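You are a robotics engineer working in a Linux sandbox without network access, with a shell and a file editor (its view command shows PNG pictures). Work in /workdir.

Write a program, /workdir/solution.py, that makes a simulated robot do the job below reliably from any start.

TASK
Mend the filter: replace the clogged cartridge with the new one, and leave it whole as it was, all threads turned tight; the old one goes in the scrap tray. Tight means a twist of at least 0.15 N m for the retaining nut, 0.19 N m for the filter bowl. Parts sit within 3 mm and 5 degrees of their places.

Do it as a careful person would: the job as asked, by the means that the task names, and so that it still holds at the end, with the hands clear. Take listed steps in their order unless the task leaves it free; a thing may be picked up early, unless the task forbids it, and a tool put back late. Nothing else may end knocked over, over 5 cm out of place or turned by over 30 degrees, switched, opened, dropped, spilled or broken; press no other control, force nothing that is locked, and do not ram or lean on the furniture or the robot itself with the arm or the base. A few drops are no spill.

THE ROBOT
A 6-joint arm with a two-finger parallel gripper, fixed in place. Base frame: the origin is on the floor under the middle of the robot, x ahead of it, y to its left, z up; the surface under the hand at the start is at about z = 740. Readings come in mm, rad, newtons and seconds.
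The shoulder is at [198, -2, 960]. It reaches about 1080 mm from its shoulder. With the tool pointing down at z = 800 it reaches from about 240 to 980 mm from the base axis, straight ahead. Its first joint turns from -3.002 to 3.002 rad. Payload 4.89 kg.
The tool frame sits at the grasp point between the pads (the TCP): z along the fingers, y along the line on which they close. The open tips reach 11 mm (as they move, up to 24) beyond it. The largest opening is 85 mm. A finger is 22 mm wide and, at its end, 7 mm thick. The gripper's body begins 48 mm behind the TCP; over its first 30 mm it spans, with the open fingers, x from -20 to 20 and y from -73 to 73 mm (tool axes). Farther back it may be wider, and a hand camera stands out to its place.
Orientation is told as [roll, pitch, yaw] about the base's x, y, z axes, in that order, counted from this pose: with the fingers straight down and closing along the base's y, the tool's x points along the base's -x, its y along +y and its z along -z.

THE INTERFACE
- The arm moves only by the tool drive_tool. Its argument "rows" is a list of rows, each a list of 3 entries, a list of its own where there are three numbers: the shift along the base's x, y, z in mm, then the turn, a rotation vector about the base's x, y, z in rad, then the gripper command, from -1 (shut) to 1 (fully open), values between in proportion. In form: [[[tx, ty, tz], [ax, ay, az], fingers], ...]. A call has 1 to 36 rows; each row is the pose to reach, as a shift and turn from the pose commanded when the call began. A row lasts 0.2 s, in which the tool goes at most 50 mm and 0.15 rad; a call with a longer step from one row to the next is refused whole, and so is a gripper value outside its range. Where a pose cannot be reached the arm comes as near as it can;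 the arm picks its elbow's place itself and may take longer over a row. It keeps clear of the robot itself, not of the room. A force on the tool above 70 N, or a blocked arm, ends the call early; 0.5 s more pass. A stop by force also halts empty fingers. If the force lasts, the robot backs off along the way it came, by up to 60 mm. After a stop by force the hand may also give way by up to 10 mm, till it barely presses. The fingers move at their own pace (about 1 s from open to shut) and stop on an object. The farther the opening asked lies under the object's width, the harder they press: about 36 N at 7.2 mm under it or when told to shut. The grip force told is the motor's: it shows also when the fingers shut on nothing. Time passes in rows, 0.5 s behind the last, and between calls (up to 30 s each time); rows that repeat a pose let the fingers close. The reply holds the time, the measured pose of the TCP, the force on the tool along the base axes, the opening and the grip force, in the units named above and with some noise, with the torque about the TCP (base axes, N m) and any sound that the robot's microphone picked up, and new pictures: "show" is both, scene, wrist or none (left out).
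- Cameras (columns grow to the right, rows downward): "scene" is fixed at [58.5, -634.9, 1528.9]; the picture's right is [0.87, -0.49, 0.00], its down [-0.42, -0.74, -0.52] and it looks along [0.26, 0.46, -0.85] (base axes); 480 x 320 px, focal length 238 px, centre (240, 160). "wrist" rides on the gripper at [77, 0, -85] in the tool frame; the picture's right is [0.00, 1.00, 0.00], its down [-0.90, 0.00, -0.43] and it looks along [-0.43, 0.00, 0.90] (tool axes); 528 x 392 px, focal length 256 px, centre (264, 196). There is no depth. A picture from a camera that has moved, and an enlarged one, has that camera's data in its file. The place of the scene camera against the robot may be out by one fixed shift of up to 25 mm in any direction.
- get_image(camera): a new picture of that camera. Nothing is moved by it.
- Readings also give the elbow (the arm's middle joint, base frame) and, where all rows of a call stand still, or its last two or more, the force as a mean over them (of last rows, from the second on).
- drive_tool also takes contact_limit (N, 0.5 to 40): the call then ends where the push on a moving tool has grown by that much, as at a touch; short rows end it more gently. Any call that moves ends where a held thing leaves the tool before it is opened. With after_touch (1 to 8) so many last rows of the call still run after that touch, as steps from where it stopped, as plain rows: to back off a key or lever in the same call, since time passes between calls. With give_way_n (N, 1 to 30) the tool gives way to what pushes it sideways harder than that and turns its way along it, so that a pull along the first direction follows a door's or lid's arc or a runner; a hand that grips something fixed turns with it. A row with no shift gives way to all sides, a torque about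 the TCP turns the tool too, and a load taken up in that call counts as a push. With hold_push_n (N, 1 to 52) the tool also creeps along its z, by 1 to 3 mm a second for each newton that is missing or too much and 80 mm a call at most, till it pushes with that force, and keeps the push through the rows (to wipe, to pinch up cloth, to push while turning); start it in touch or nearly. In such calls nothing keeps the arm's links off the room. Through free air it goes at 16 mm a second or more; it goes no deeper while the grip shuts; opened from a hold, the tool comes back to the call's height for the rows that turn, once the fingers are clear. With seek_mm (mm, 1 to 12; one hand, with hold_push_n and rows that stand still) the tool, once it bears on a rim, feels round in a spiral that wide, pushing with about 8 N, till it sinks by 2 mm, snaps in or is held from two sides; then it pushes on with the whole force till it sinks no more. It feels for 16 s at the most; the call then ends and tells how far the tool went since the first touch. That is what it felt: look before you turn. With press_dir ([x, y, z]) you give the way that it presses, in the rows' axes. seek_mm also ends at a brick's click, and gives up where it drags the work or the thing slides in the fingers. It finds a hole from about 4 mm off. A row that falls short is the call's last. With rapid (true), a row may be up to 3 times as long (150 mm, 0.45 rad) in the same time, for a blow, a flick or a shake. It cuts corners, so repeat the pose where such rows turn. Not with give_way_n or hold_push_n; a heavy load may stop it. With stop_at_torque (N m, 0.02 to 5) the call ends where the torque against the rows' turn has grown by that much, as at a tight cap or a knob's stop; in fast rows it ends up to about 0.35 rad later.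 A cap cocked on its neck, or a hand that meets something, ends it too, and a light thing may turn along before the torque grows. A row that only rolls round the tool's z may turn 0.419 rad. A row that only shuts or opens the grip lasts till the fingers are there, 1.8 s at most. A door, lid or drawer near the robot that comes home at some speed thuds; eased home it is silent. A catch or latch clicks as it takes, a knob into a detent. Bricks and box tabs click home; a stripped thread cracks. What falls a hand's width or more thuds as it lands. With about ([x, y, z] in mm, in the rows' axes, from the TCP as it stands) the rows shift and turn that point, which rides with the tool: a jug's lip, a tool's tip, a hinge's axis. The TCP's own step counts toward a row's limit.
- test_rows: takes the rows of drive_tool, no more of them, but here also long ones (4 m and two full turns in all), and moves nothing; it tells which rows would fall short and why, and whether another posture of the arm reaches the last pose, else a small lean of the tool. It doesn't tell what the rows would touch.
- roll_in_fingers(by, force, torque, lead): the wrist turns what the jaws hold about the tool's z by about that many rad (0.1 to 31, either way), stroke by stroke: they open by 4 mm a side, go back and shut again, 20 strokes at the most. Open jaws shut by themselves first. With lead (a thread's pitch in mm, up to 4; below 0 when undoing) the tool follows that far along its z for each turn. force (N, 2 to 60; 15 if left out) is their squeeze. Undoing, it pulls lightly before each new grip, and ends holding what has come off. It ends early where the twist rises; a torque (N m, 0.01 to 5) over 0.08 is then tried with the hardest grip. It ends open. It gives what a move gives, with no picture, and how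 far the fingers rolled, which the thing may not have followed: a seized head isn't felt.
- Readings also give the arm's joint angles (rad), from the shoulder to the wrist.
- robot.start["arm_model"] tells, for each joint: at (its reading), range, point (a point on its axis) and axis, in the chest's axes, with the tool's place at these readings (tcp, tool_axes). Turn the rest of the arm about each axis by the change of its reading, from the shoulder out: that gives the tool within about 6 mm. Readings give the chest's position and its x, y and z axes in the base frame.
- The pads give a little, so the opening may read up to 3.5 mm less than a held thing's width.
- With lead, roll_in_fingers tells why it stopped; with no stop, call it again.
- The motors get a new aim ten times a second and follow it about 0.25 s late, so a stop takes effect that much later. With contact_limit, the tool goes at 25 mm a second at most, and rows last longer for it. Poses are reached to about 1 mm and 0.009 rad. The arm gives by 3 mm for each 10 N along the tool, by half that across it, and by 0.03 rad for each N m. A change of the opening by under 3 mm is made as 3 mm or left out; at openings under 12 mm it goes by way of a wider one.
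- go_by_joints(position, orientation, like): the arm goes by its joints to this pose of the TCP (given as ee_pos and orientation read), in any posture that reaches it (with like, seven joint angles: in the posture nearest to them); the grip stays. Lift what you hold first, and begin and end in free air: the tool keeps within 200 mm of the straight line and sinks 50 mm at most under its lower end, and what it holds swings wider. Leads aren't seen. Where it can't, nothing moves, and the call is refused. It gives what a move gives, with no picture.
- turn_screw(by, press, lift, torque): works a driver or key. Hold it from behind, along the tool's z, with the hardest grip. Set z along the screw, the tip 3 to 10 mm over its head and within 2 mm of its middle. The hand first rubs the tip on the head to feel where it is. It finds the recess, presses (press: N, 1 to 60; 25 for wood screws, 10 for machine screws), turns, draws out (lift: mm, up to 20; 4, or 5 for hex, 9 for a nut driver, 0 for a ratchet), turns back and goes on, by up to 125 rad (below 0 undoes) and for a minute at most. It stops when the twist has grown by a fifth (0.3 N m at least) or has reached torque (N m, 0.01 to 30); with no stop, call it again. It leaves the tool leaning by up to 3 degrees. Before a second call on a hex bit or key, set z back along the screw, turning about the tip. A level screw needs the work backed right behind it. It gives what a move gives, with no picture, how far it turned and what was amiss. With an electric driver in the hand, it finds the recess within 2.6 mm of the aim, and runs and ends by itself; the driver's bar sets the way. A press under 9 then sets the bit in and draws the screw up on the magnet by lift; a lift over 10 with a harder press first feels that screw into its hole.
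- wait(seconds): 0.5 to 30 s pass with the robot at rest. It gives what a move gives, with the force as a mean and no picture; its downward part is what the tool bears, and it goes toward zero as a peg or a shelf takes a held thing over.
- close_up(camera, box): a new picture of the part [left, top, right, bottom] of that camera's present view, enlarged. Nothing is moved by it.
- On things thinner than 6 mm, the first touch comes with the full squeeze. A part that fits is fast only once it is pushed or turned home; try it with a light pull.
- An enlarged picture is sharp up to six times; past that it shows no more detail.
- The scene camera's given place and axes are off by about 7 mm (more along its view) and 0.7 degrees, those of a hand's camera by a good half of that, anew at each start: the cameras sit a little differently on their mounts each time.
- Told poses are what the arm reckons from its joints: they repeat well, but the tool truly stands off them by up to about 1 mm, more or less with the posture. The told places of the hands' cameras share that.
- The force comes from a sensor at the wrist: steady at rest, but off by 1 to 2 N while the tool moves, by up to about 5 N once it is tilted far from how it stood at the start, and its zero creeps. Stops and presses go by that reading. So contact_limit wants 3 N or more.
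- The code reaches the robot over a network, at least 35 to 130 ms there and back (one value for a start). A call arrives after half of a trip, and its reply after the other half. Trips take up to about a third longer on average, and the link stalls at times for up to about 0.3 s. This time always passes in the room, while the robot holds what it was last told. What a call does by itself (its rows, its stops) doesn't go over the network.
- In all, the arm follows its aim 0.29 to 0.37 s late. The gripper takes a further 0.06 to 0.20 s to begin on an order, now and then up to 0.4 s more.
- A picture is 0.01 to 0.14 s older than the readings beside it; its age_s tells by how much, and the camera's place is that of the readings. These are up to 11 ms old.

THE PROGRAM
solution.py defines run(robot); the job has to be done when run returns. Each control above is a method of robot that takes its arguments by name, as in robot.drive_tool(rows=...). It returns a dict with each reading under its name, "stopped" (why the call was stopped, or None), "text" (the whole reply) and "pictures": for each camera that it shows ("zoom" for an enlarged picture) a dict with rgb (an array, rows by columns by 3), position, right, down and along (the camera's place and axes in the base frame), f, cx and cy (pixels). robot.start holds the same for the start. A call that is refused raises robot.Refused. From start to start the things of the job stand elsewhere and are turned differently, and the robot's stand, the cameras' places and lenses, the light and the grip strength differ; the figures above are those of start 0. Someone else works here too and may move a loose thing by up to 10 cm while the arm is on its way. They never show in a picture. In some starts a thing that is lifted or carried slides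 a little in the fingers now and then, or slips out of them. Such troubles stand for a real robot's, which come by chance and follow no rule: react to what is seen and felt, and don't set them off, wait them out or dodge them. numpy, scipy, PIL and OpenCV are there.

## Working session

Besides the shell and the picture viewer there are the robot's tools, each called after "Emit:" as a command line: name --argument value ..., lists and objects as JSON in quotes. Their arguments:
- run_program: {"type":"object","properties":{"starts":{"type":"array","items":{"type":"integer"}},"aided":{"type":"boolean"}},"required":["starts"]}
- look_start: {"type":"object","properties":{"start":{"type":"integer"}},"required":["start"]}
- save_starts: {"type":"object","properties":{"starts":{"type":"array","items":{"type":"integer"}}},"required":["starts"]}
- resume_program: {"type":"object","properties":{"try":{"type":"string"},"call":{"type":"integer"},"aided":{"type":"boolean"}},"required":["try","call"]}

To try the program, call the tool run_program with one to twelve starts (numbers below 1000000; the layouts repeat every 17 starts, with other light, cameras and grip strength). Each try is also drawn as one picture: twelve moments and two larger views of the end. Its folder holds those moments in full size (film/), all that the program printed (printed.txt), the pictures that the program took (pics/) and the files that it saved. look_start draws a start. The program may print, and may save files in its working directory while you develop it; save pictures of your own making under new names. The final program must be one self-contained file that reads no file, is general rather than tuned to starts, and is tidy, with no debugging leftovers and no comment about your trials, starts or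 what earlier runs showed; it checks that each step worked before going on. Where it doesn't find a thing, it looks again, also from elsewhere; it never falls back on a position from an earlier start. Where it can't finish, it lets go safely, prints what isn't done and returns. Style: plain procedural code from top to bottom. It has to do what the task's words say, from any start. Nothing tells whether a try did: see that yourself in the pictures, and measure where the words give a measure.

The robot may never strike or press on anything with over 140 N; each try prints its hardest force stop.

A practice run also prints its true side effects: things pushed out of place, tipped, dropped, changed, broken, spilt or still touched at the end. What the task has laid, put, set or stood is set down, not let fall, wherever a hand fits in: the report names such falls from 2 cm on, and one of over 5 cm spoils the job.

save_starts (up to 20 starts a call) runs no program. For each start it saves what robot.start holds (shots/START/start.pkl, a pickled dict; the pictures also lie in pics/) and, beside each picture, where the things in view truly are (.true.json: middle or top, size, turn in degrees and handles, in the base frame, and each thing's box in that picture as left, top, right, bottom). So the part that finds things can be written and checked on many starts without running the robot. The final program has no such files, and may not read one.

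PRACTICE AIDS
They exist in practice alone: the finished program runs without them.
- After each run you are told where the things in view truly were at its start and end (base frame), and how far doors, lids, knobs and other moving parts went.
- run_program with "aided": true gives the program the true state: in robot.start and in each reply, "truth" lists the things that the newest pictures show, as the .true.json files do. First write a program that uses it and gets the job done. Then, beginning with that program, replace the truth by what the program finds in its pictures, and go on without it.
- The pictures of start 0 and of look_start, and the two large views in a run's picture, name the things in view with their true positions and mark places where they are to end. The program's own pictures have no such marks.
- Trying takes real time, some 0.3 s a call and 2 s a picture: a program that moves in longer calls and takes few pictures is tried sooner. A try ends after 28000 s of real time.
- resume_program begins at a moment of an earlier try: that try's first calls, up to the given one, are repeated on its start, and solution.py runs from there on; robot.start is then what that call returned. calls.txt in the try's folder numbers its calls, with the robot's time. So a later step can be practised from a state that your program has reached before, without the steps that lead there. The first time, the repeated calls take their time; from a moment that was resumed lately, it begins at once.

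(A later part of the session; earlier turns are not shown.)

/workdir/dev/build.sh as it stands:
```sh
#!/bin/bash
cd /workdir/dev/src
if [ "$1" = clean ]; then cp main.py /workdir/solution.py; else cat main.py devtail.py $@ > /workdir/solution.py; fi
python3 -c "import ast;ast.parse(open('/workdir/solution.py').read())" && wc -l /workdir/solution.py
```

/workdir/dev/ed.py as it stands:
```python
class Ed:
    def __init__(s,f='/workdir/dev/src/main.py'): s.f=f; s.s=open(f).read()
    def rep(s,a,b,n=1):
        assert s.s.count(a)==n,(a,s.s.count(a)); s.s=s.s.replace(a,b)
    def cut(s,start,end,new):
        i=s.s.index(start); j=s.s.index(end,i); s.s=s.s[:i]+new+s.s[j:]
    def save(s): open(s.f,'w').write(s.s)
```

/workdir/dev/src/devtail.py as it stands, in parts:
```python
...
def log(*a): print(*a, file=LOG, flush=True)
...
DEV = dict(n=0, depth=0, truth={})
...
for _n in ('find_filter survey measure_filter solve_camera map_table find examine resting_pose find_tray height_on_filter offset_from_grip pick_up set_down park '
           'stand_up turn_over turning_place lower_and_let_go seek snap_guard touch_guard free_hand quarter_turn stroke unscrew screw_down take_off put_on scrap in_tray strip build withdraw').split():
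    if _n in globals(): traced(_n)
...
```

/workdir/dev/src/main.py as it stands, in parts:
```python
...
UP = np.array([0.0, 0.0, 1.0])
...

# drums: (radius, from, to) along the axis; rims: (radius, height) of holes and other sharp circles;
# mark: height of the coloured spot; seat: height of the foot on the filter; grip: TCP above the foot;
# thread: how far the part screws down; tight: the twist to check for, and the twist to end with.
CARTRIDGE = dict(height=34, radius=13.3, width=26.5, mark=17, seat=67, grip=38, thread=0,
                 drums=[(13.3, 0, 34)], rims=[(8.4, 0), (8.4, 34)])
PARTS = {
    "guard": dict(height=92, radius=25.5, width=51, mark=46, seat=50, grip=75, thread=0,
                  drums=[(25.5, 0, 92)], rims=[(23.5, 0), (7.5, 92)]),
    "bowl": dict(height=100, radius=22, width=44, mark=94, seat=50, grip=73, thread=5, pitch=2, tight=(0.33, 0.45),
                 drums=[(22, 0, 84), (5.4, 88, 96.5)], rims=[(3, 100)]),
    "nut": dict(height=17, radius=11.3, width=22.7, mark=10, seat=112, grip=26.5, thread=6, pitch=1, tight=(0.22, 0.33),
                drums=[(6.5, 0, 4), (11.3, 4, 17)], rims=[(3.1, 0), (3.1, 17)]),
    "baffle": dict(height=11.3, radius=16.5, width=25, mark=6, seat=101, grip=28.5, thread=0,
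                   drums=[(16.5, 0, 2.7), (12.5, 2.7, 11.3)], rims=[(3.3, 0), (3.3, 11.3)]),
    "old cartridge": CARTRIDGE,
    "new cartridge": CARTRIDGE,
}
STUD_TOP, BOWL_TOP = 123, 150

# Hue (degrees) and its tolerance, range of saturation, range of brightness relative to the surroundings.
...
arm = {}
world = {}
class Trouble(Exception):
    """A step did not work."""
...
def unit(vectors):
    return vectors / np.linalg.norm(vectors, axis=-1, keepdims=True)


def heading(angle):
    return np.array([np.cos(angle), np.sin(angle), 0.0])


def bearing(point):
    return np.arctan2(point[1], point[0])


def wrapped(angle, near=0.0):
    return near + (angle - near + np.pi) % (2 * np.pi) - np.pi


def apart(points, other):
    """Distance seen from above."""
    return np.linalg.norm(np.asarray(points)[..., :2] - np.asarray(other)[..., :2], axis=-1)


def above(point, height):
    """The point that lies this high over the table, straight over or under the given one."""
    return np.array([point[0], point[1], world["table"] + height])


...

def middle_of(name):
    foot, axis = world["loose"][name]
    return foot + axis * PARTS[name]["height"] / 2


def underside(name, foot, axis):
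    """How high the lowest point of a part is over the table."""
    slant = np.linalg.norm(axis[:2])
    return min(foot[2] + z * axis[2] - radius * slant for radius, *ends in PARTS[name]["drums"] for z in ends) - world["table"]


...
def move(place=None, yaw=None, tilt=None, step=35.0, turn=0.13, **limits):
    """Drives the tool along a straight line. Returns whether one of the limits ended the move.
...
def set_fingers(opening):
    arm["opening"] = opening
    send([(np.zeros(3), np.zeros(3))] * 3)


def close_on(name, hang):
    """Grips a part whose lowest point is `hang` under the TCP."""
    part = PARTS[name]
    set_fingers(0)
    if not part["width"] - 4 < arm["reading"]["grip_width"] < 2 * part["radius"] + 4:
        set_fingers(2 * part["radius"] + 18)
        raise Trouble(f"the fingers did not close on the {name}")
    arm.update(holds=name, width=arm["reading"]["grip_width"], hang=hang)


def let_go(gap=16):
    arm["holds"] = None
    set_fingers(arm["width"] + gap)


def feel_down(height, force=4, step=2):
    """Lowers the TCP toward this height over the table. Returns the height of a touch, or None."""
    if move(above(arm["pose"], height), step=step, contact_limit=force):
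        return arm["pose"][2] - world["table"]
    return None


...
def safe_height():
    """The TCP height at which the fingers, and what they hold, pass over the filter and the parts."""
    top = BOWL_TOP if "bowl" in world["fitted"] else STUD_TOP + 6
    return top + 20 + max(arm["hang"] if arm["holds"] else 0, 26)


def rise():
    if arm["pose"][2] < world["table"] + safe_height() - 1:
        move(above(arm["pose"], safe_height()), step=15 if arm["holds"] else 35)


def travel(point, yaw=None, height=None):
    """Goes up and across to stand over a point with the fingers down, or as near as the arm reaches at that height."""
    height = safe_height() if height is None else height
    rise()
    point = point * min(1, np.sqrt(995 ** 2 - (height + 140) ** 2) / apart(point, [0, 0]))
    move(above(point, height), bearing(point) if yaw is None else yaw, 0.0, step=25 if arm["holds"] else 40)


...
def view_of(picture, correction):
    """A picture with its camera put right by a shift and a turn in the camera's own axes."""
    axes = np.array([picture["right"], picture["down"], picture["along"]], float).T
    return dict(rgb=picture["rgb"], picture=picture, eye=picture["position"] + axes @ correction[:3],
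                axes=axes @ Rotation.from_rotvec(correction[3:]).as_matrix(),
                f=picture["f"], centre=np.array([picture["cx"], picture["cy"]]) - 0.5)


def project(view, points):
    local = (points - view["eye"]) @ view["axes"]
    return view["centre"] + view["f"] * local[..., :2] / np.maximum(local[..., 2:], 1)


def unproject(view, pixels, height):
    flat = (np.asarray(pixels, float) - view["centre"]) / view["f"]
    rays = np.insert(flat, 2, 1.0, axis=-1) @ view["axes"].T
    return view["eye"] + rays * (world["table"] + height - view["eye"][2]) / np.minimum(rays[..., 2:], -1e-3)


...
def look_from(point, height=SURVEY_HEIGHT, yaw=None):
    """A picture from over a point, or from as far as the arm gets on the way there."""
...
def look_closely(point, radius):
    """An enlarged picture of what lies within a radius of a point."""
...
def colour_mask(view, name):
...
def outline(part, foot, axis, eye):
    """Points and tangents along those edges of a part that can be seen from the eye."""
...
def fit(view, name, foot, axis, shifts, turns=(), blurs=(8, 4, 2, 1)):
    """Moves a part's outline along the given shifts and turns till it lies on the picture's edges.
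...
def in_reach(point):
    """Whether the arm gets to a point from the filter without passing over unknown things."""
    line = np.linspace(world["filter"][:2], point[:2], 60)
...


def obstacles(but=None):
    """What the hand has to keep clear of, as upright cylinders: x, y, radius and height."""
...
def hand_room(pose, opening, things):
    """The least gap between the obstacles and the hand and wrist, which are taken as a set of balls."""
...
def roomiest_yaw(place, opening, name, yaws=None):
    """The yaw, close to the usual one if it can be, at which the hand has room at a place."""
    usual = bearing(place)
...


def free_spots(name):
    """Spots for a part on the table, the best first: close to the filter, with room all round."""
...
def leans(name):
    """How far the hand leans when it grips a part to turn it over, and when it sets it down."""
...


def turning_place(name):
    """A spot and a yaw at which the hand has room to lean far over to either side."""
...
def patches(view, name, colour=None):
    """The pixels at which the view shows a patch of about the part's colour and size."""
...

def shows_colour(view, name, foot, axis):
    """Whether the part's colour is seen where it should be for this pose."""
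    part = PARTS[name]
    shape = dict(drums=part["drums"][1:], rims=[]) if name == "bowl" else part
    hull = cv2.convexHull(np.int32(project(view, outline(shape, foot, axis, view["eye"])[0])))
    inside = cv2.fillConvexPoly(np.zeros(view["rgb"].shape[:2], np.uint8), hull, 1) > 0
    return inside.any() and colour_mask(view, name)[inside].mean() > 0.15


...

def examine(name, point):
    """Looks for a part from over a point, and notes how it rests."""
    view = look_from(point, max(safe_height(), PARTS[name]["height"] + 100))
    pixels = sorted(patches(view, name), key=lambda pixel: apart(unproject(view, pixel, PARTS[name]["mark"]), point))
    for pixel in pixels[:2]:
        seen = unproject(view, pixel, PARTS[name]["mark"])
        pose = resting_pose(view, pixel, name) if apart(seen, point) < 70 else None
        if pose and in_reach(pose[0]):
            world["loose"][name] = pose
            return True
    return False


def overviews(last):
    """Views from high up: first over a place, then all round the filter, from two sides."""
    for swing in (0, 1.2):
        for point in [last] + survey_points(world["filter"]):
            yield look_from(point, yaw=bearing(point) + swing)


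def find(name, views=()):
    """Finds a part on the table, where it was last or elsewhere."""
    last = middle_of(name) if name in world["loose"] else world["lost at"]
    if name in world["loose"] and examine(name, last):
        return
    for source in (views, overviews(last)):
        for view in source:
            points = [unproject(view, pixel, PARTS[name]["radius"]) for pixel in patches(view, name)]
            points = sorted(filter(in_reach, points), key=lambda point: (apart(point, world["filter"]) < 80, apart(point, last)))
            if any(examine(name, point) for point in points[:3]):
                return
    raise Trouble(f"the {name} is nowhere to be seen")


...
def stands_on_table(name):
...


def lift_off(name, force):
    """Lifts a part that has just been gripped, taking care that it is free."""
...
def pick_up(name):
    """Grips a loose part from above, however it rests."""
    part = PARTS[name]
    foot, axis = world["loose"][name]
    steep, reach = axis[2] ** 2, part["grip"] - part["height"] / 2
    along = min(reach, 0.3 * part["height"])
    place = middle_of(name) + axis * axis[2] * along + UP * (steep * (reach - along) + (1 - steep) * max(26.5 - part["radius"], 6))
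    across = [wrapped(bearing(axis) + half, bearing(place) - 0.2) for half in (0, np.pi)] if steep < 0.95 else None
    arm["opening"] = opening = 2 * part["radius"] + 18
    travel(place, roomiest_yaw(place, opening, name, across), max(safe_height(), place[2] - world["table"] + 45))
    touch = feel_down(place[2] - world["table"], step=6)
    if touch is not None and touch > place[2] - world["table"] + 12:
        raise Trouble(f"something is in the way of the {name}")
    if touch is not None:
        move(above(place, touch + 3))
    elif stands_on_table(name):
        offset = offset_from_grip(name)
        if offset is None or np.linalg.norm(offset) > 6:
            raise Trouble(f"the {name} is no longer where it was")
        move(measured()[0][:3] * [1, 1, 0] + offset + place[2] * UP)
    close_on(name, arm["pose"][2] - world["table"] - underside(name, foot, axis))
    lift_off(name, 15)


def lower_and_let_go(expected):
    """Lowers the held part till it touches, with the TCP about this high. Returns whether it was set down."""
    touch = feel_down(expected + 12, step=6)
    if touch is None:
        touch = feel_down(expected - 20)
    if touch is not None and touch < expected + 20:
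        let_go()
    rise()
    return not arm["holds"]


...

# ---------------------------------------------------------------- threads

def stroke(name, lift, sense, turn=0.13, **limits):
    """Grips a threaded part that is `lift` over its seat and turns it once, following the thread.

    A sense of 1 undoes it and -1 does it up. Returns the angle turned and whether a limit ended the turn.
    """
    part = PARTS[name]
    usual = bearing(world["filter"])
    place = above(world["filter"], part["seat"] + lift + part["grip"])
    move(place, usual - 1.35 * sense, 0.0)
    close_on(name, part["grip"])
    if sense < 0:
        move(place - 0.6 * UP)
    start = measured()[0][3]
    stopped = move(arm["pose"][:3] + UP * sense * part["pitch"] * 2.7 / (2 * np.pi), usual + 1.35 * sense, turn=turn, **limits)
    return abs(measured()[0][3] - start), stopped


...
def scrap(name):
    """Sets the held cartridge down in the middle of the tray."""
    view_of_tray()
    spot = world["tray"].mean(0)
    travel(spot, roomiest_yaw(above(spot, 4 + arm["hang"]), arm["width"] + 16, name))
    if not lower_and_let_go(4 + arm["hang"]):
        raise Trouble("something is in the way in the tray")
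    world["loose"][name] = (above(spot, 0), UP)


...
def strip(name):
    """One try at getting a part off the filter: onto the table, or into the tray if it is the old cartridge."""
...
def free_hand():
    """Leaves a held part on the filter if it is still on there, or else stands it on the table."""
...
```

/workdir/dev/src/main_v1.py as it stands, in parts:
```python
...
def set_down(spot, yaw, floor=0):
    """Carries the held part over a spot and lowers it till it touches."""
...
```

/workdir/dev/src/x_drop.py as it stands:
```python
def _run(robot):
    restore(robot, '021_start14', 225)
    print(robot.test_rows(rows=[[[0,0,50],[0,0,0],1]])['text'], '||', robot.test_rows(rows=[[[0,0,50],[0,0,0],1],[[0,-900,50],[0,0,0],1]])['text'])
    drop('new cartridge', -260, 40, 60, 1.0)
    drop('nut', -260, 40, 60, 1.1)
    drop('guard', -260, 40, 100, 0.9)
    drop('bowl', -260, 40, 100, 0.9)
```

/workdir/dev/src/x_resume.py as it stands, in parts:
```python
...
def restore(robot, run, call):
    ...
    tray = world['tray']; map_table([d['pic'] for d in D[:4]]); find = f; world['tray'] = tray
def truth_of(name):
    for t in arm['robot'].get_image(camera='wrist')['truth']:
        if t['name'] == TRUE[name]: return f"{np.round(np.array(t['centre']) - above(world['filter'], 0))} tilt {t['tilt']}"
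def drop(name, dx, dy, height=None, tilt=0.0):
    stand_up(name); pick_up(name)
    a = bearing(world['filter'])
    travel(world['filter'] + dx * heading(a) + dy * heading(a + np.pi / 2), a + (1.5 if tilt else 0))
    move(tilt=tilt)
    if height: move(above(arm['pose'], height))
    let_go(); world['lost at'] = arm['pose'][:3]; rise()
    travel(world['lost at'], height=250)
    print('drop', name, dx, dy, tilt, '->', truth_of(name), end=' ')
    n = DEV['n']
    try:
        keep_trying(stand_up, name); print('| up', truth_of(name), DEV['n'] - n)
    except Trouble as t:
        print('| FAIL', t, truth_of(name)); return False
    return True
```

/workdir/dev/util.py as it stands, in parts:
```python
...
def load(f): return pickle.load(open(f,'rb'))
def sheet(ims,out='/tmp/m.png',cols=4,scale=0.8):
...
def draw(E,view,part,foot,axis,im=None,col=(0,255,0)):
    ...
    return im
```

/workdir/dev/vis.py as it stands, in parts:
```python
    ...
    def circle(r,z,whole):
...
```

View /tmp/m.png

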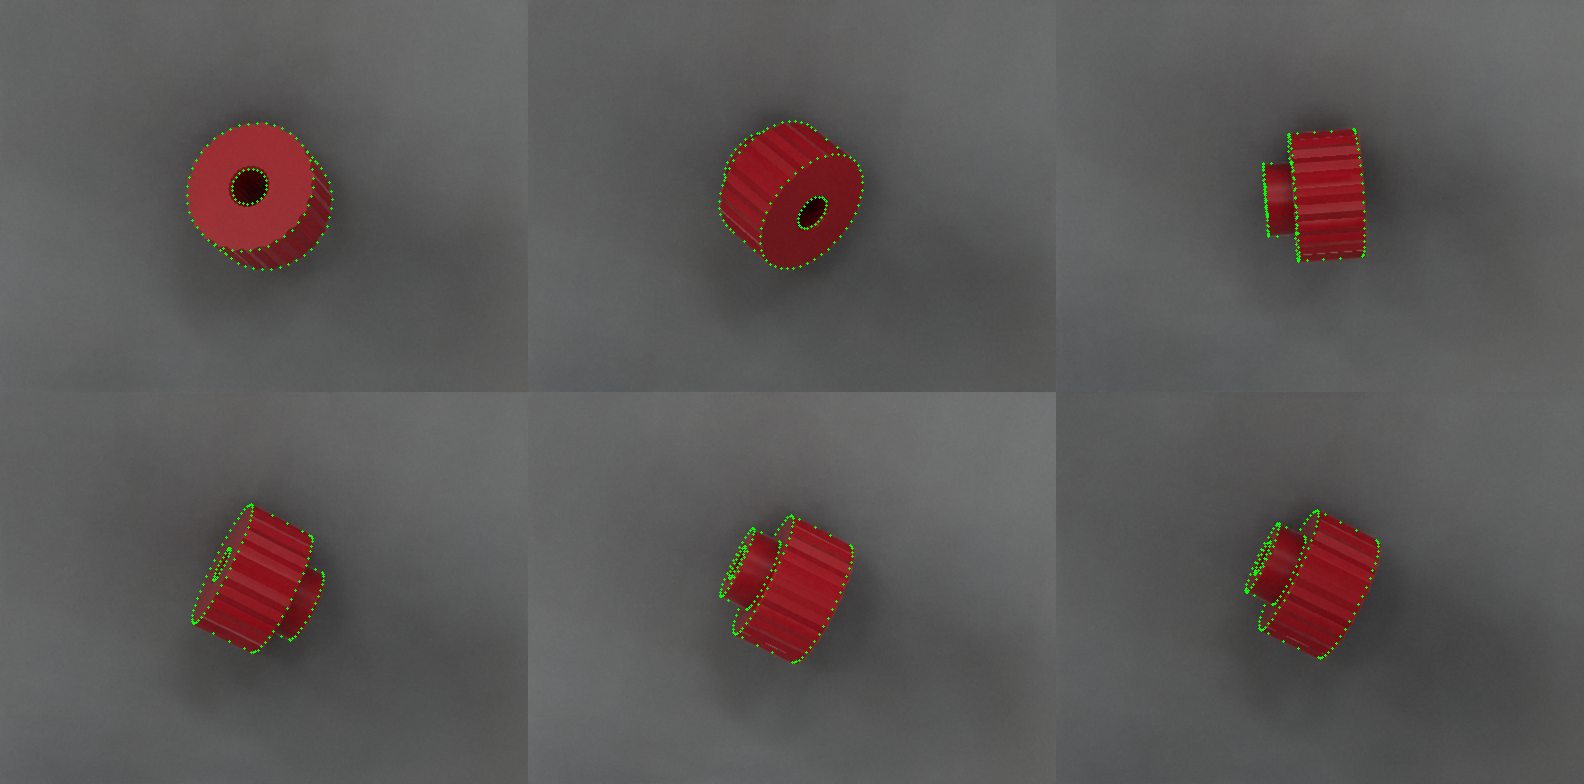

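```bash
cd /workdir/dev; cp src/main.py src/main_v2.py; cat > /tmp/e1.py <<'E'
import sys; sys.path.insert(0,'/workdir/dev')
from ed import Ed
e=Ed()
e.cut('# drums: (radius','STUD_TOP, BOWL_TOP','''# drums: (radius, from, to) along the axis; rims: (radius, height) of holes and other sharp circles;
# rests: slants of the axis (degrees) at which the part can rest; mark: height of the coloured spot;
# seat: height of the foot on the filter; grip: TCP above the foot; thread: how far the part screws down;
# tight: the twist to check for, and the twist to end with.
CARTRIDGE = dict(height=34, radius=13.3, width=26.5, mark=17, seat=67, grip=38, thread=0,
                 drums=[(13.3, 0, 34)], rims=[(8.4, 0), (8.4, 34)], rests=(0, 90))
PARTS = {
    "guard": dict(height=92, radius=25.5, width=51, mark=46, seat=50, grip=75, thread=0,
                  drums=[(25.5, 0, 92)], rims=[(23.5, 0), (7.5, 92)], rests=(0, 90, 180)),
    "bowl": dict(height=100, radius=22, width=44, mark=94, seat=50, grip=73, thread=5, pitch=2, tight=(0.33, 0.45),
                 drums=[(22, 0, 84), (5.4, 88, 96.5)], rims=[(3, 100)], rests=(0, 90)),
    "nut": dict(height=17, radius=11.3, width=22.7, mark=10, seat=112, grip=26.5, thread=6, pitch=1, tight=(0.22, 0.33),
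                drums=[(6.5, 0, 5), (11.3, 5, 17)], rims=[(3.1, 0), (3.1, 17)], rests=(0, 42, 90, 180)),
    "baffle": dict(height=11.3, radius=16.5, width=25, mark=6, seat=101, grip=28.5, thread=0,
                   drums=[(16.5, 0, 2.7), (12.5, 2.7, 11.3)], rims=[(3.3, 0), (3.3, 11.3)], rests=(0, 115, 180)),
    "old cartridge": CARTRIDGE,
    "new cartridge": CARTRIDGE,
}
''')
e.cut('def middle_of(name):','def underside','''def middle_of(name, foot, axis):
    return foot + axis * PARTS[name]["height"] / 2


''')
e.cut('def close_on(name, hang):','def let_go','''def close_on(name, foot=None, axis=UP):
    """Grips a part, and notes its pose in the hand. If no pose is given, it stands at its usual depth in the fingers."""
    part = PARTS[name]
    set_fingers(0)
    if not part["width"] - 4 < arm["reading"]["grip_width"] < 2 * part["radius"] + 4:
        set_fingers(2 * part["radius"] + 18)
        raise Trouble(f"the fingers did not close on the {name}")
    reach = -part["grip"] * UP if foot is None else foot - arm["pose"][:3]
    arm.update(holds=name, width=arm["reading"]["grip_width"], grasp=np.array([reach, axis]) @ arm["axes"])


def held_pose():
    reach, axis = arm["grasp"] @ arm["axes"].T
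    return arm["pose"][:3] + reach, axis


def hang():
    """How far the fingers, or what they hold, reach down under the TCP."""
    return max(arm["pose"][2] - world["table"] - underside(arm["holds"], *held_pose()), 20) if arm["holds"] else 26


''')
e.rep('return top + 20 + max(arm["hang"] if arm["holds"] else 0, 26)','return top + 20 + hang()')
e.cut('def shows_colour(','def examine(','''def colour_match(view, name, foot, axis):
    """How much of a part's coloured shape shows its colour, and how much of the colour there lies beside the shape."""
    shape = np.zeros(view["rgb"].shape[:2], np.uint8)
    for drum in PARTS[name]["drums"][name == "bowl":]:
        points = outline(dict(drums=[drum], rims=[]), foot, axis, view["eye"])[0]
        cv2.fillConvexPoly(shape, cv2.convexHull(np.int32(project(view, points))), 1)
    off = distance_transform_edt(shape == 0)[colour_mask(view, name)]
    return np.sum(off == 0) / max(shape.sum(), 1), np.sum((off > 3) & (off < 30)) / max(np.sum(off < 30), 1)


def shows_colour(view, name, foot, axis):
    return colour_match(view, name, foot, axis)[0] > 0.15


def trial_poses(view, pixel, name, slants, floors, count):
    """Poses with the part's coloured spot at a pixel: for each slant and each floor height, so many directions."""
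    poses = []
    for slant in slants:
        for angle in np.linspace(0, 2 * np.pi, count if slant % 180 else 1, endpoint=False):
            axis = np.cos(np.radians(slant)) * UP + np.sin(np.radians(slant)) * heading(angle)
            mark = axis * PARTS[name]["mark"]
            high = mark[2] - underside(name, above([0, 0], 0), axis)
            poses += [(unproject(view, pixel, floor + high) - mark, axis) for floor in floors]
    return poses


def resting_pose(wide, pixel, name):
    """Tries each way in which a part can rest with its coloured spot at a pixel. Returns the best, or None.

    It is first taken to stand or lie on the table. If that fits badly, it may rest askew or on something else.
    """
    part = PARTS[name]
    on_end = [slant for slant in part["rests"] if slant % 180 == 0]
    standing = trial_poses(wide, pixel, name, on_end, [0], 1)
    lying = trial_poses(wide, pixel, name, [slant for slant in part["rests"] if slant % 180], [0], 12)
    askew = (trial_poses(wide, pixel, name, on_end, [8, 50, 100], 1)
             + trial_poses(wide, pixel, name, (40, 90, 140)[:len(on_end) + 1], [4, 50], 6))
    best, least = None, 0.5
    for poses, enough in ((standing, 0.76), (lying, 0.62), (askew, 0)):
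        if poses is not askew:
            ends = np.vstack([[foot, foot + axis * part["height"]] for foot, axis in poses])
            spread = part["height"] / 4 if poses is standing else apart(ends, ends.mean(0)).max()
            view = look_closely(ends.mean(0), spread + part["radius"] + 12)
        for foot, axis in poses:
            ways = (np.eye(3), null_space([axis]).T) if poses is askew else (np.eye(3)[:2], [UP] * (poses is lying))
            share, foot, axis = fit(view, name, foot, axis, *ways, blurs=(16, 8, 4, 2, 1))
            filled, spilt = colour_match(view, name, foot, axis)
            share -= spilt + 0.08 * (poses is askew)
            if share > least and filled > 0.15 and -5 < underside(name, foot, axis) < STUD_TOP + 10:
                best, least = (foot, axis), share
        if least > enough:
            break
    return best


''')
e.cut('def examine(','def overviews(','''def examine(name, point):
    """Looks for a part from over a point, and notes how it rests.

    The ends of a lying tube look alike from above, so it is taken to point the way in which it was laid down.
    """
    part = PARTS[name]
    view = look_from(point, max(safe_height(), part["height"] + 100))
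    pixels = sorted(patches(view, name), key=lambda pixel: apart(unproject(view, pixel, part["mark"]), point))
    for pixel in pixels[:2]:
        pose = resting_pose(view, pixel, name) if apart(unproject(view, pixel, part["mark"]), point) < 70 else None
        if pose and in_reach(middle_of(name, *pose)):
            foot, axis = pose
            tube = len(part["drums"]) == 1 and abs(axis[2]) < 0.5
            if tube and name in world["loose"] and axis @ world["loose"][name][1] < -0.5:
                foot, axis = foot + axis * part["height"], -axis
            world["loose"][name] = foot, axis
            return True
    return False


''')
e.rep('last = middle_of(name) if name in world["loose"] else world["lost at"]','last = middle_of(name, *world["loose"][name]) if name in world["loose"] else world["lost at"]')
e.rep('place = middle_of(name) + axis','place = middle_of(name, foot, axis) + axis')
e.rep('''    close_on(name, arm["pose"][2] - world["table"] - underside(name, foot, axis))
''','''    close_on(name, foot + (arm["pose"][:3] - place) * [1, 1, 0], axis)
''')
e.cut('def lower_and_let_go(','# ---------------------------------------------------------------- threads','''def set_down(floor=0):
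    """Lowers the held part till it touches a floor about this high, and lets go. Returns whether that worked."""
    expected = floor + hang()
    touch = feel_down(expected + 12, step=6)
    if touch is None:
        touch = feel_down(expected - 20)
    if touch is not None and touch < expected + 20:
        world["loose"][arm["holds"]] = held_pose()
        let_go()
    rise()
    return not arm["holds"]


def park(name):
    """Sets the held part down on a free spot of the table."""
    tried = []
    for spot in free_spots(name):
        if len(tried) < 4 and all(apart(spot, other) > 70 for other in tried):
            tried.append(spot)
            travel(spot, roomiest_yaw(above(spot, hang()), arm["width"] + 16, name))
            if set_down():
                return
    raise Trouble(f"there is no free spot for the {name}")


def turn_over(name, yaw):
    """Grips a part with the hand leaning one way and sets it down with the hand leaning the other way.

    That is a quarter turn at most, which lays an inverted part on its side and stands a lying one up.
    The flat baffle is turned further, till it tips onto its face.
    """
    part = PARTS[name]
    foot, axis = world["loose"][name]
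    middle, ahead = middle_of(name, foot, axis), heading(yaw)
    first, last = leans(name)
    share = min(np.arccos(max(axis[2], -1)) / (last - first), 1)
    high = middle[2] - world["table"]
    high_after = part["radius"] if axis[2] < -0.99 else part["height"] / 2
    back = 10 if name == "baffle" else max(21 - high_after, 0) * share
    level = max(27.2, 2 * high - 20)
    arm["opening"] = 2 * part["radius"] + 18
    travel(middle - back * ahead, yaw)
    move(tilt=first * share)
    touch = feel_down(level, step=4)
    if touch is not None and touch > level + 5:
        raise Trouble(f"something is in the way of the {name}")
    if touch is not None:
        move(arm["pose"][:3] + 3 * UP)
    close_on(name, foot, axis)
    lift_off(name, 15)
    move(above(arm["pose"], 100))
    move(tilt=last * share)
    move(arm["pose"][:3] + (middle - middle_of(name, *held_pose())) * [1, 1, 0])
    set_down()


def stand_up(name):
    """Finds a part and, if it has fallen, gets it to stand upright on the table again."""
    for _ in range(7):
        find(name)
        if stands_on_table(name):
            return
        foot, axis = world["loose"][name]
        spot, yaw = turning_place(name)
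        in_place = apart(middle_of(name, foot, axis), spot) < 25 and underside(name, foot, axis) < 3
        if in_place and axis[2] < -0.99:
            turn_over(name, yaw)
        elif in_place and np.cos(bearing(-axis) - yaw) > 0.9:
            turn_over(name, wrapped(bearing(-axis), yaw))
        else:
            pick_up(name)
            travel(spot, yaw if axis @ heading(arm["pose"][3]) < 0.1 else wrapped(yaw + np.pi, bearing(spot) - 0.2))
            set_down()
        free_hand()
    raise Trouble(f"the {name} does not stay upright")


''')
e.rep('close_on(name, part["grip"])','close_on(name)',2)
e.rep('''    travel(spot, roomiest_yaw(above(spot, 4 + arm["hang"]), arm["width"] + 16, name))
    if not lower_and_let_go(4 + arm["hang"]):
        raise Trouble("something is in the way in the tray")
    world["loose"][name] = (above(spot, 0), UP)
''','''    travel(spot, roomiest_yaw(above(spot, TRAY_FLOOR + hang()), arm["width"] + 16, name))
    if not set_down(TRAY_FLOOR):
        raise Trouble("something is in the way in the tray")
''')
e.rep('STUD_TOP, BOWL_TOP = 123, 150','STUD_TOP, BOWL_TOP, TRAY_FLOOR = 123, 150, 4')
e.save()
E
python3 /tmp/e1.py; grep -n '"hang"\|middle_of(name)\|lower_and' src/main.py; python3 -m pyflakes src/main.py 2>/dev/null
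cat > t_rest.py <<'E'
# replays resting_pose on logged pictures
import sys,glob,re,time; sys.path.insert(0,'src')
import main as E
from util import *
from multiprocessing import Pool
TRUE = {'guard': 'bowl guard', 'bowl': 'filter bowl', 'nut': 'retaining nut', 'baffle': 'baffle', 'old cartridge': 'clogged cartridge', 'new cartridge': 'cartridge'}
def cases(run):
    L=open(run+'/log.txt').read().split('\n')
    for i,l in enumerate(L):
        m=re.search(r'> resting_pose view \[(.*)\] (.*)',l)
        if m:
            w=[x for x in L[:i] if 'get_image' in x][-1].split()[0]; z=[]; old=None
            for x in L[i+1:]:
                if 'close_up' in x: z.append(x.split()[0])
                if '< resting_pose' in x: old=x.split('resting_pose')[1]
                if '< resting_pose' in x or '< examine' in x or '> resting' in x: break
            yield run,int(w),[int(a) for a in z],np.array(m[1].split(),float),m[2].strip(),old
def one(c):
    run,w,z,px,name,old=c
    d=load(f'{run}/p{w:04d}.pkl'); E.world.update(d['world']); wide=E.view_of(d['pic'],E.world['correction'])
    zs=[E.view_of(load(f'{run}/p{n:04d}.pkl')['pic'],E.world['correction']) for n in z]; used=[]
    def lc(*a): used.append(1); return zs[min(len(used),len(zs))-1]
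    E.look_closely=lc
    t=time.time(); r=E.resting_pose(wide,px,name); t=time.time()-t
    T=[t for t in d['truth'] or [] if t['name']==TRUE[name] and 'centre' in t]
    v=zs[-1]
    cm=E.colour_match(v,name,*r) if r else None
    return run[-11:],w,name,len(used),round(t,1),r and np.round(np.degrees(np.arccos(r[1][2]))),r and np.round(cm,2),T and (T[0]['tilt'],r and np.round(E.middle_of(name,*r)-T[0]['centre'],1)),(draw(E,v,E.PARTS[name],*r) if r else v['rgb'])
if __name__=='__main__':
    C=[c for a in sys.argv[1:] for run in sorted(glob.glob(f'../runs/{a}*')) for c in cases(run)]
    import os
    if os.environ.get('ONLY'): C=[c for c in C if c[4]==os.environ['ONLY']][::int(os.environ.get('STEP',1))]
    R=Pool().map(one,C,1)
    odd=[r for r in R if r[3]>1 or r[5] is None or r[5]>0 or r[6][1]>0.08]
    print(len(R),'cases',len(odd),'odd')
    for r in odd[:40]: print(*r[:-1])
    if odd: sheet([r[-1] for r in odd[:20]],cols=5,scale=0.6)
E
nproc; export OMP_NUM_THREADS=1; time python3 t_rest.py 020 021
```

```text
2
173 cases 7 odd
020_start11 97 bowl 2 2.3 0.0 [0.77 0.  ] (0, array([-0.2,  0.7,  0.3]))
020_start11 376 bowl 2 2.6 0.0 [0.76 0.  ] (0, array([0.1, 0.7, 0.3]))
/020_start8 45 new cartridge 2 15.6 None None (0, None)
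/020_start8 57 new cartridge 2 15.7 None None (0, None)
/020_start8 63 new cartridge 2 14.7 None None (0, None)
/020_start8 89 new cartridge 2 15.1 74.0 [0.51 0.21] (0, array([ 98.3, -73.9,  56.6]))
021_start22 235 new cartridge 2 13.5 6.0 [0.6  0.01] (0, array([ 0.7,  3.3, -0.4]))
real	1m22.536s
user	2m22.432s
sys	0m18.592s
```

```bash
cd /workdir/dev; cat > /tmp/t.py <<'E'
import sys; sys.path.insert(0,'src'); sys.path.insert(0,'.')
import main as E
from util import *
import t_rest
ims=[]
for run,ws in (('../runs/020_start8',(45,57,63,89)),('../runs/021_start22',(235,))):
  for c in t_rest.cases(run):
    _,w,z,px,name,old=c
    if w not in ws: continue
    d=load(f'{run}/p{w:04d}.pkl'); E.world.update(d['world']); wide=E.view_of(d['pic'],E.world['correction'])
    v=E.view_of(load(f'{run}/p{z[0]:04d}.pkl')['pic'],E.world['correction'])
    f,a=E.trial_poses(wide,px,name,[0],[0],1)[0]
    s,f,a=E.fit(v,name,f,a,np.eye(3)[:2],blurs=(16,8,4,2,1))
    print(w,old,s,f,E.colour_match(v,name,f,a),[t['centre'] for t in d['truth'] if t['name']=='cartridge'],E.world['grey'])
    im=wide['rgb'].copy(); cv2.circle(im,tuple(int(x) for x in px),12,(255,0,0))
    ims+=[im,draw(E,v,E.PARTS[name],f,a),E.colour_mask(v,name).astype(np.uint8)*255]
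sheet(ims,cols=6,scale=0.55)
E
python3 /tmp/t.py
```

```text
45 None 0.2713178294573643 [ 435.66 -845.75  740.4 ] (np.float64(0.8673869966725241), np.float64(0.23108910262514681)) [[380.0, -724.0, 757.0]] [151.28 141.85 136.98]
57 None 0.2781954887218045 [ 547.24 -842.11  740.4 ] (np.float64(0.0), np.float64(0.0)) [[380.0, -724.0, 757.0]] [151.28 141.85 136.98]
63 None 0.2556390977443609 [ 589.97 -830.79  740.4 ] (np.float64(0.001697870778267254), np.float64(0.9578195976638546)) [[380.0, -724.0, 757.0]] [151.28 141.85 136.98]
89 None 0.24060150375939848 [ 500.85 -814.07  740.4 ] (np.float64(0.6072175499488275), np.float64(0.3234934662028768)) [[380.0, -724.0, 757.0]] [151.28 141.85 136.98]
235 None 0.31007751937984496 [472.09 323.59 740.8 ] (np.float64(0.38379008277746524), np.float64(0.28125)) [[467.0, 320.0, 757.0]] [113.01 117.99 117.28]
```

View /tmp/m.png

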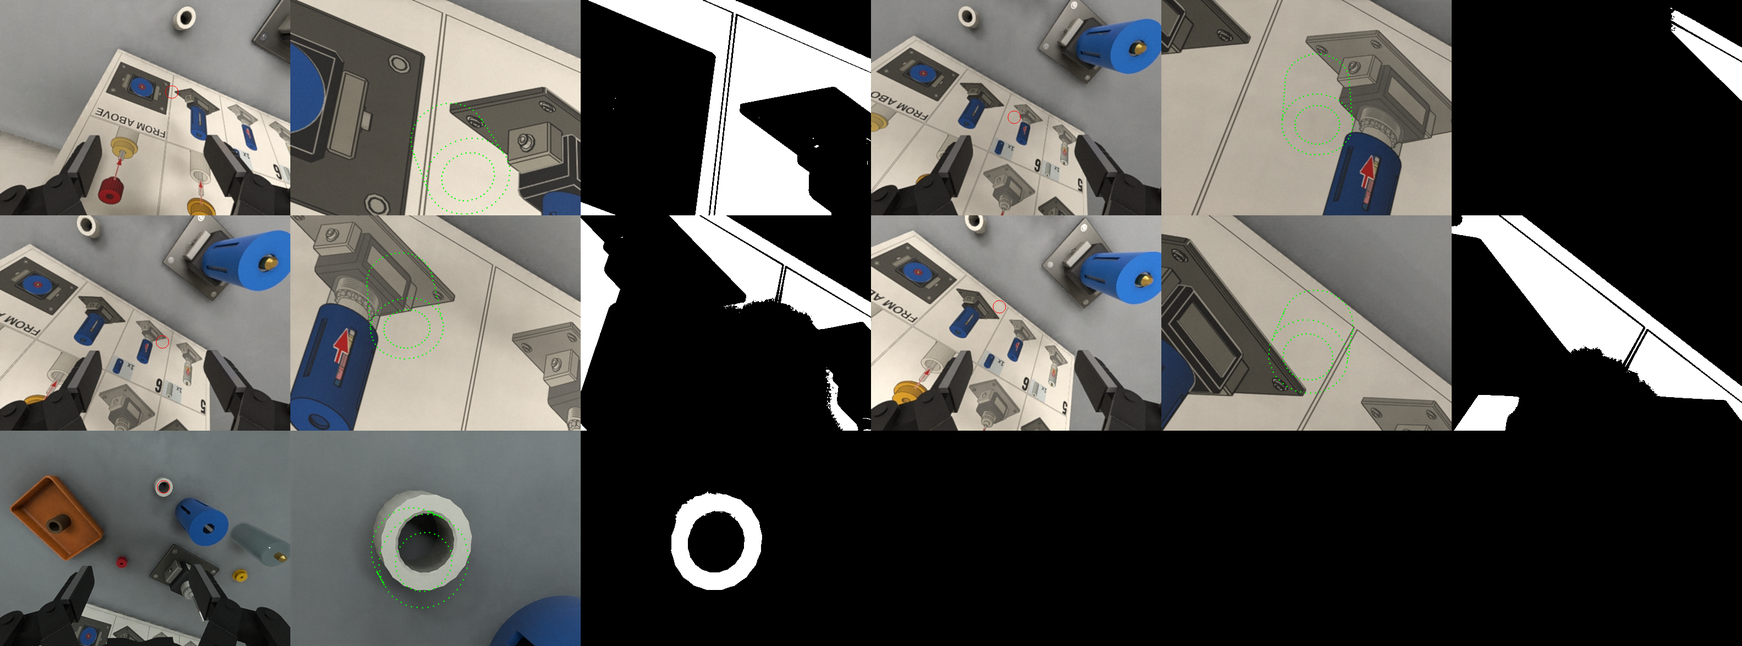

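```bash
cd /workdir/dev; cat > /tmp/e2.py <<'E'
import sys; sys.path.insert(0,'/workdir/dev')
from ed import Ed
e=Ed()
e.rep('''    standing = trial_poses(wide, pixel, name, on_end, [0], 1)
''','''    standing = [(foot + shift * unit(wide["axes"][:, 2] * [1, 1, 0]), axis)
                for foot, axis in trial_poses(wide, pixel, name, on_end, [0], 1) for shift in (0, -5, 5)]
''')
e.rep('best, least = None, 0.5\n','best, least = None, 0.55\n')
e.save()
E
python3 /tmp/e2.py; export OMP_NUM_THREADS=1; time python3 t_rest.py 021_start2; ONLY=nut STEP=3 python3 t_rest.py 022
```

```text
25 cases 0 odd
10 cases 9 odd
022_start14 794 nut 2 5.1 90.0 [0.98 0.  ] []
022_start14 835 nut 2 5.2 90.0 [0.97 0.  ] []
022_start14 857 nut 2 5.1 90.0 [0.97 0.  ] []
022_start14 875 nut 2 5.6 90.0 [0.97 0.  ] []
022_start14 891 nut 2 5.5 90.0 [0.97 0.  ] []
022_start14 913 nut 2 5.3 90.0 [0.97 0.  ] []
022_start14 931 nut 2 4.8 90.0 [0.97 0.  ] []
022_start14 947 nut 2 4.6 90.0 [0.97 0.  ] []
022_start14 969 nut 2 4.7 90.0 [0.97 0.  ] []
real	0m12.143s
user	0m20.873s
sys	0m0.378s
```

View /tmp/m.png

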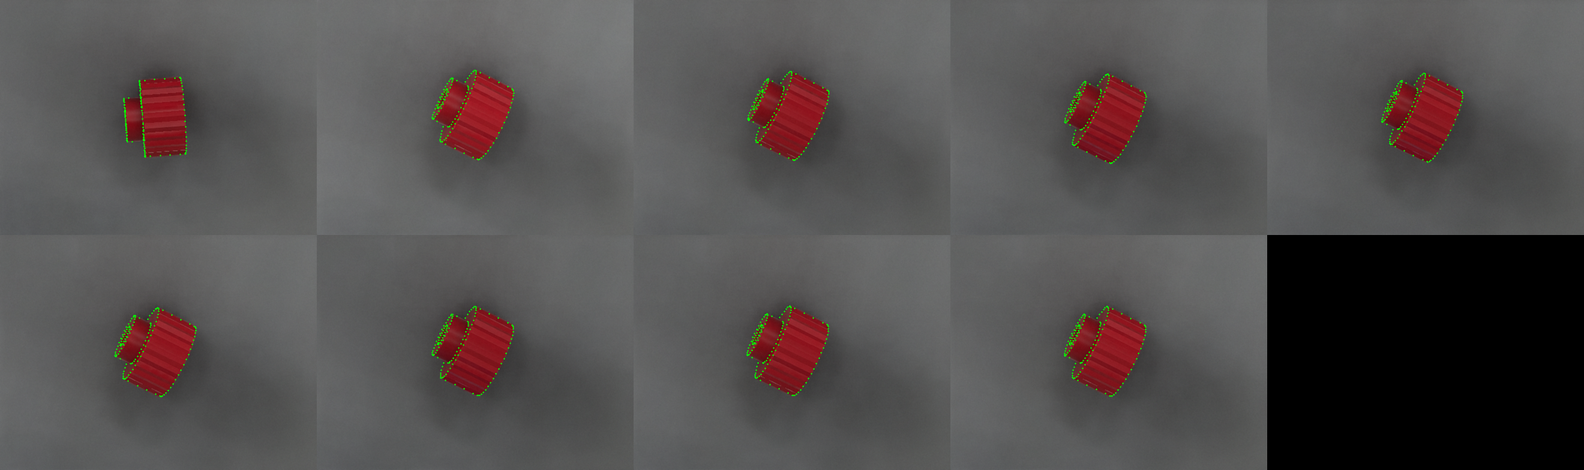

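```bash
cd /workdir/dev; python3 - <<'E'
s=open('src/x_resume.py').read()
s=s[:s.index('def truth_of')]+'''def truth_of(name):
    for t in arm['robot'].get_image(camera='wrist')['truth']:
        if t['name'] == TRUE[name]: return f"{np.round(np.array(t['centre']) - above(world['filter'], 0))} tilt {t['tilt']}"
def recover(name):
    n = DEV['n']
    for k in range(2):
        try:
            world['failures'] = k; free_hand(); stand_up(name); print('| up', truth_of(name), DEV['n'] - n); return True
        except Trouble as t:
            print('| FAIL', t, truth_of(name), end=' ')
    print()
def drop(name, height=None, tilt=0.0, at=None):
    try:
        stand_up(name); spot, yaw = turning_place(name); pick_up(name)
    except Trouble as t:
        print('skip', name, t); return
    travel(spot if at is None else world['filter'] + at, yaw)
    move(tilt=tilt)
    if height: move(above(arm['pose'], height))
    let_go(); world['lost at'] = arm['pose'][:3]; rise()
    travel(world['lost at'], height=250)
    print('drop', name, height, tilt, '->', truth_of(name), end=' ')
    return recover(name)
def invert(name):
    stand_up(name); spot, yaw = turning_place(name); pick_up(name); travel(spot, yaw); set_down(); find(name)
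    for k in range(1 if name == 'baffle' else 2):
        foot, axis = world['loose'][name]
        world['loose'][name] = foot + axis * PARTS[name]['height'], -axis
        turn_over(name, yaw)
        foot, axis = world['loose'][name]
        world['loose'][name] = foot + axis * PARTS[name]['height'], -axis
    world['lost at'] = middle_of(name, *world['loose'].pop(name))
    travel(world['lost at'], height=250)
    print('invert', name, '->', truth_of(name), end=' ')
    return recover(name)
def away(name):
    if name in world['loose'] and stands_on_table(name): pick_up(name); park(name)
'''
open('src/x_resume.py','w').write(s)
open('src/x_drop.py','w').write('''def _run(robot):
    restore(robot, '021_start14', 225)
    invert('baffle'); away('baffle')
    invert('nut'); away('nut')
    drop('new cartridge', 45, 1.0); away('new cartridge')
    invert('guard'); away('guard')
    drop('bowl', 70, 1.0)
''')
s=open('src/devtail.py').read()
s=s.replace("turning_place lower_and_let_go","turning_place")
open('src/devtail.py','w').write(s)
E
./build.sh x_resume.py x_drop.py
```

```text
1255 /workdir/solution.py
```

Emit:
resume_program --try "021_start14" --call 225 --aided true

```text
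start 14: the program ran to its end; ended at 641 s after 32 calls; force stops 0; side effects: af baffle is still touched; picture: runs/023_start14/film.png
truly, at the start (base frame, mm): cartridge middle [348.0, -585.0, 757.0], turned 100.0 degrees; filter bowl middle [520.0, -700.0, 840.0], turned 180.0 degrees; bowl guard middle [520.0, -700.0, 836.0], turned 180.0 degrees; clogged cartridge middle [520.0, -700.0, 824.0], turned 180.0 degrees; scrap tray top [276.0, -750.0, 744.0], turned -155.0 degrees
truly, at the end (base frame, mm): cartridge middle [348.0, -585.0, 757.0], turned 100.0 degrees; baffle middle [254.0, -581.0, 910.0], turned -172.0 degrees; retaining nut middle [480.0, -460.0, 748.0], turned 122.0 degrees; filter bowl middle [560.0, -560.0, 790.0], turned -40.0 degrees; bowl guard middle [441.0, -581.0, 786.0], turned -179.0 degrees; scrap tray top [276.0, -751.0, 744.0], turned -154.0 degrees; scrap tray middle [276.0, -751.0, 752.0], turned -154.0 degrees
Traceback (most recent call last):
  File "solution.py", line 1194, in run
    try: _run(Spy(robot))
         ~~~~^^^^^^^^^^^^
  File "solution.py", line 1251, in _run
    invert('baffle'); away('baffle')
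    ~~~~~~^^^^^^^^^^
  File "solution.py", line 1241, in invert
    foot, axis = world['loose'][name]
                 ~~~~~~~~~~~~~~^^^^^^
KeyError: 'baffle'

calls 32 cpu 4
```

```bash
cd /workdir; tail -28 runs/023_start14/log.txt | cut -c1-220
```

```text
           < fit baffle (0.51,[ 252.4  -580.23  752.  ],[ 0.  0. -1.])
           < fit baffle (0.51,[ 252.4  -580.23  752.  ],[ 0.  0. -1.])
         < resting_pose  ([ 253.1  -581.63  740.7 ],[0. 0. 1.])
       < examine  True
     > turn_over baffle -1.91
  22   drive n8 t610.2 p[256.7, -572.2, 915.9] o[0.004, 0.0, -1.908] F[0.3, 0.0, -0.6] Tz-0.01 w51.3 g0.0   
  23   drive n9 t612.8 p[256.6, -572.0, 915.3] o[0.005, -0.78, -1.908] F[-1.3, 1.6, -2.6] Tz0.14 w51.3 g0.1   
  24     drive n24 t618.3 p[256.5, -572.1, 820.0] o[0.005, -0.78, -1.908] F[-0.7, 1.6, -2.8] Tz0.1 w51.3 g0.1 {'contact_limit': 4}  
  25     drive n15 t622.1 p[256.5, -572.1, 768.1] o[0.005, -0.78, -1.908] F[-0.8, 1.1, -2.6] Tz0.09 w51.3 g0.1 {'contact_limit': 4}  
  26   drive n3 t624.1 p[256.5, -572.1, 768.1] o[0.005, -0.78, -1.908] F[-0.8, 1.1, -2.7] Tz0.08 w24.3 g32.1   
  26      TRUTH baffle [253.0, -582.0, 746.0] yaw 113.0 tilt 0
  27   drive n11 t627.1 p[256.3, -572.2, 783.4] o[0.005, -0.78, -1.908] F[-1.0, 1.2, -3.1] Tz0.07 w24.3 g32.4 {'contact_limit': 15}  
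  27      HELD baffle [8.4  0.01 0.35] tilt 0
  28   drive n4 t628.7 p[256.5, -572.1, 840.8] o[0.005, -0.78, -1.908] F[-0.6, 1.7, -2.8] Tz0.05 w24.3 g31.9   
  28      HELD baffle [ 8.57 -0.15  0.74] tilt 0
  29   drive n18 t633.1 p[256.4, -571.8, 841.1] o[0.003, 1.269, -1.904] F[1.4, 1.0, 2.1] Tz0.2 w24.3 g31.2   
  29      HELD baffle [ 8.   -0.34 -0.17] tilt 117
  30   drive n3 t634.5 p[245.4, -604.0, 840.7] o[0.003, 1.269, -1.904] F[1.6, 0.8, 1.8] Tz0.24 w24.3 g32.0   
  30      HELD baffle [7.58 0.53 0.5 ] tilt 117
       > set_down 
  31       drive n14 t637.8 p[245.3, -604.2, 783.6] o[0.005, 1.265, -1.904] F[1.3, 1.1, 2.7] Tz0.17 w24.3 g31.8 {'contact_limit': 4} stopped in row 12: the force on the tool changed by as much as was ask 
  31          HELD baffle [7.84 0.52 0.65] tilt 117
  31          TRUTH clogged cartridge [276.0, -751.0, 761.0] yaw 164.0 tilt 0
  31          TRUTH scrap tray [276.0, -751.0, 752.0] yaw -154.0 tilt 0
         < feel_down  42.90
  32     drive n11 t640.8 p[245.4, -604.2, 909.2] o[0.005, 1.273, -1.904] F[1.1, 1.2, 1.8] Tz0.14 w24.3 g32.1   
  32        HELD baffle [8.02 0.42 0.57] tilt 118
       < set_down  False
```

```bash
cd /workdir; head -30 runs/023_start14/log.txt | grep -v "fit\|TRUTH" | cut -c1-200; cat runs/023_start14/calls.txt | tail -32 | cut -c1-150 | head -12; cat dev/t_turn.py
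```

```text
     > map_table (view,view,view,view)
       < see_tray  True
     > stand_up baffle
       > find baffle
         > examine baffle [ 399.56 -679.68  746.35]
   1       drive n6 t565.9 p[399.6, -679.6, 916.3] o[-0.002, 0.003, -1.04] F[0.4, 0.4, -1.2] Tz0.0 w85.3 g0.1   
   2       get_image 
           > resting_pose view [270.04 157.66] baffle
   3         close_up [225, 124, 317, 192]
           < resting_pose  ([ 399.5  -679.71  740.7 ],[0. 0. 1.])
         < examine  True
     > turning_place baffle
     < turning_place  ([ 254.46 -579.45  765.7 ],-1.91)
     > pick_up baffle
       < roomiest_yaw  -0.84
   5   drive n4 t569.7 p[399.6, -679.6, 916.3] o[-0.002, 0.003, -0.841] F[0.1, -0.2, -0.9] Tz0.0 w51.3 g0.1   
   6     drive n24 t576.1 p[399.1, -679.7, 775.3] o[0.0, 0.003, -0.841] F[0.0, 0.3, -0.5] Tz0.02 w51.3 g0.0 {'contact_limit': 4}  
226 565.9 s drive_tool
227 566.0 s get_image
228 566.1 s close_up
229 568.0 s test_rows
230 569.7 s drive_tool
231 576.1 s drive_tool
232 577.5 s drive_tool
233 577.6 s close_up
234 579.3 s drive_tool
235 581.3 s drive_tool
236 584.3 s drive_tool
237 587.3 s drive_tool
import sys,glob,time; sys.path.insert(0,'src')
import main as E
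from util import *
E.find=lambda *a:None; E.can_reach=lambda p:True
ims=[]
for run in sorted(glob.glob('../runs/020_*')+glob.glob('../runs/021_*')+glob.glob('../runs/016_*')):
    D=[load(f) for f in sorted(glob.glob(run+'/p0*.pkl'))]
    E.world.clear(); E.world.update(max([d['world'] for d in D[::-1]],key=lambda w:len(w['loose']))); W=E.world
    E.map_table([d['pic'] for d in D[:4]])
    im=np.dstack([np.where(W['clutter']>0,90,220)]*3).astype(np.uint8)
    P=lambda p: tuple(int(v) for v in (np.array(p[:2])-W['cells'][0,0,:2])/5)
    for x,y,r,h in E.obstacles():
        if r>0: cv2.circle(im,P((x,y)),max(1,int(r/5)),(255,0,0),1)
    o=run[8:]
    for name,c in (('nut',(0,0,255)),('baffle',(0,160,0))):
        t=time.time(); spot,yaw=E.turning_place(name); th=E.obstacles(name); f,l=E.leans(name)
        o+=f" | {spot[:2].round()} {yaw-E.bearing(spot):.2f} {[round(E.hand_room(np.array([*E.above(spot,25),yaw,t_]),70,th)) for t_ in (f,0,l/2,l)]} {time.time()-t:.1f}s"
        cv2.line(im,P(spot),P(spot+230*E.heading(yaw)),c,1); cv2.circle(im,P(spot),3,c,1)
    print(o); ims.append(im[::-1][10:-10,10:-10])
while len(ims)%6: ims.append(ims[0]*0)
Image.fromarray(np.vstack([np.hstack(ims[r:r+6]) for r in range(0,len(ims),6)])).save('/tmp/m.png')
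```

```bash
cd /workdir/dev; cat > /tmp/t.py <<'E'
import sys,glob; sys.path.insert(0,'src'); sys.path.insert(0,'.')
import main as E
from util import *
W=load('../runs/023_start14/world.pkl'); E.world.update(W); E.world.update(load('../runs/023_start14/p0003.pkl')['world'])
print(E.world['tray'],E.world['loose'])
th=E.obstacles('baffle')
for t in (-0.78,0,0.6,1.27):
    for h in (25,43):
        print(t,h,round(E.hand_room(np.array([254.46,-579.45,740.7+h,-1.91,t]),70,th),1),round(E.hand_room(np.array([245.3,-604.2,740.7+h,-1.91,t]),70,th),1))
E
python3 /tmp/t.py; ls ../runs/023_start14/film | head -20
```

```text
[[ 195.13 -731.89]
 [ 238.98 -823.56]
 [ 355.31 -767.91]
 [ 311.46 -676.25]] {'new cartridge': (array([ 347.78, -584.58,  740.7 ]), array([0., 0., 1.])), 'guard': (array([ 440.02, -579.87,  740.7 ]), array([0., 0., 1.])), 'bowl': (array([ 559.37, -559.46,  740.7 ]), array([0., 0., 1.])), 'nut': (array([ 479.65, -459.62,  740.7 ]), array([0., 0., 1.])), 'baffle': (array([ 399.56, -679.68,  740.7 ]), array([0., 0., 1.])), 'old cartridge': (array([ 275.22, -749.9 ,  740.7 ]), array([0., 0., 1.]))}
-0.78 25 16.2 21.9
-0.78 43 18.6 32.8
0 25 26.0 43.2
0 43 35.1 49.9
0.6 25 9.9 2.7
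0.6 43 9.9 2.7
1.27 25 5.4 -5.4
1.27 43 19.5 11.2
00_563s.png
01_563s.png
02_597s.png
03_597s.png
04_597s.png
05_597s.png
06_629s.png
07_629s.png
08_629s.png
09_629s.png
10_641s.png
11_641s.png
```

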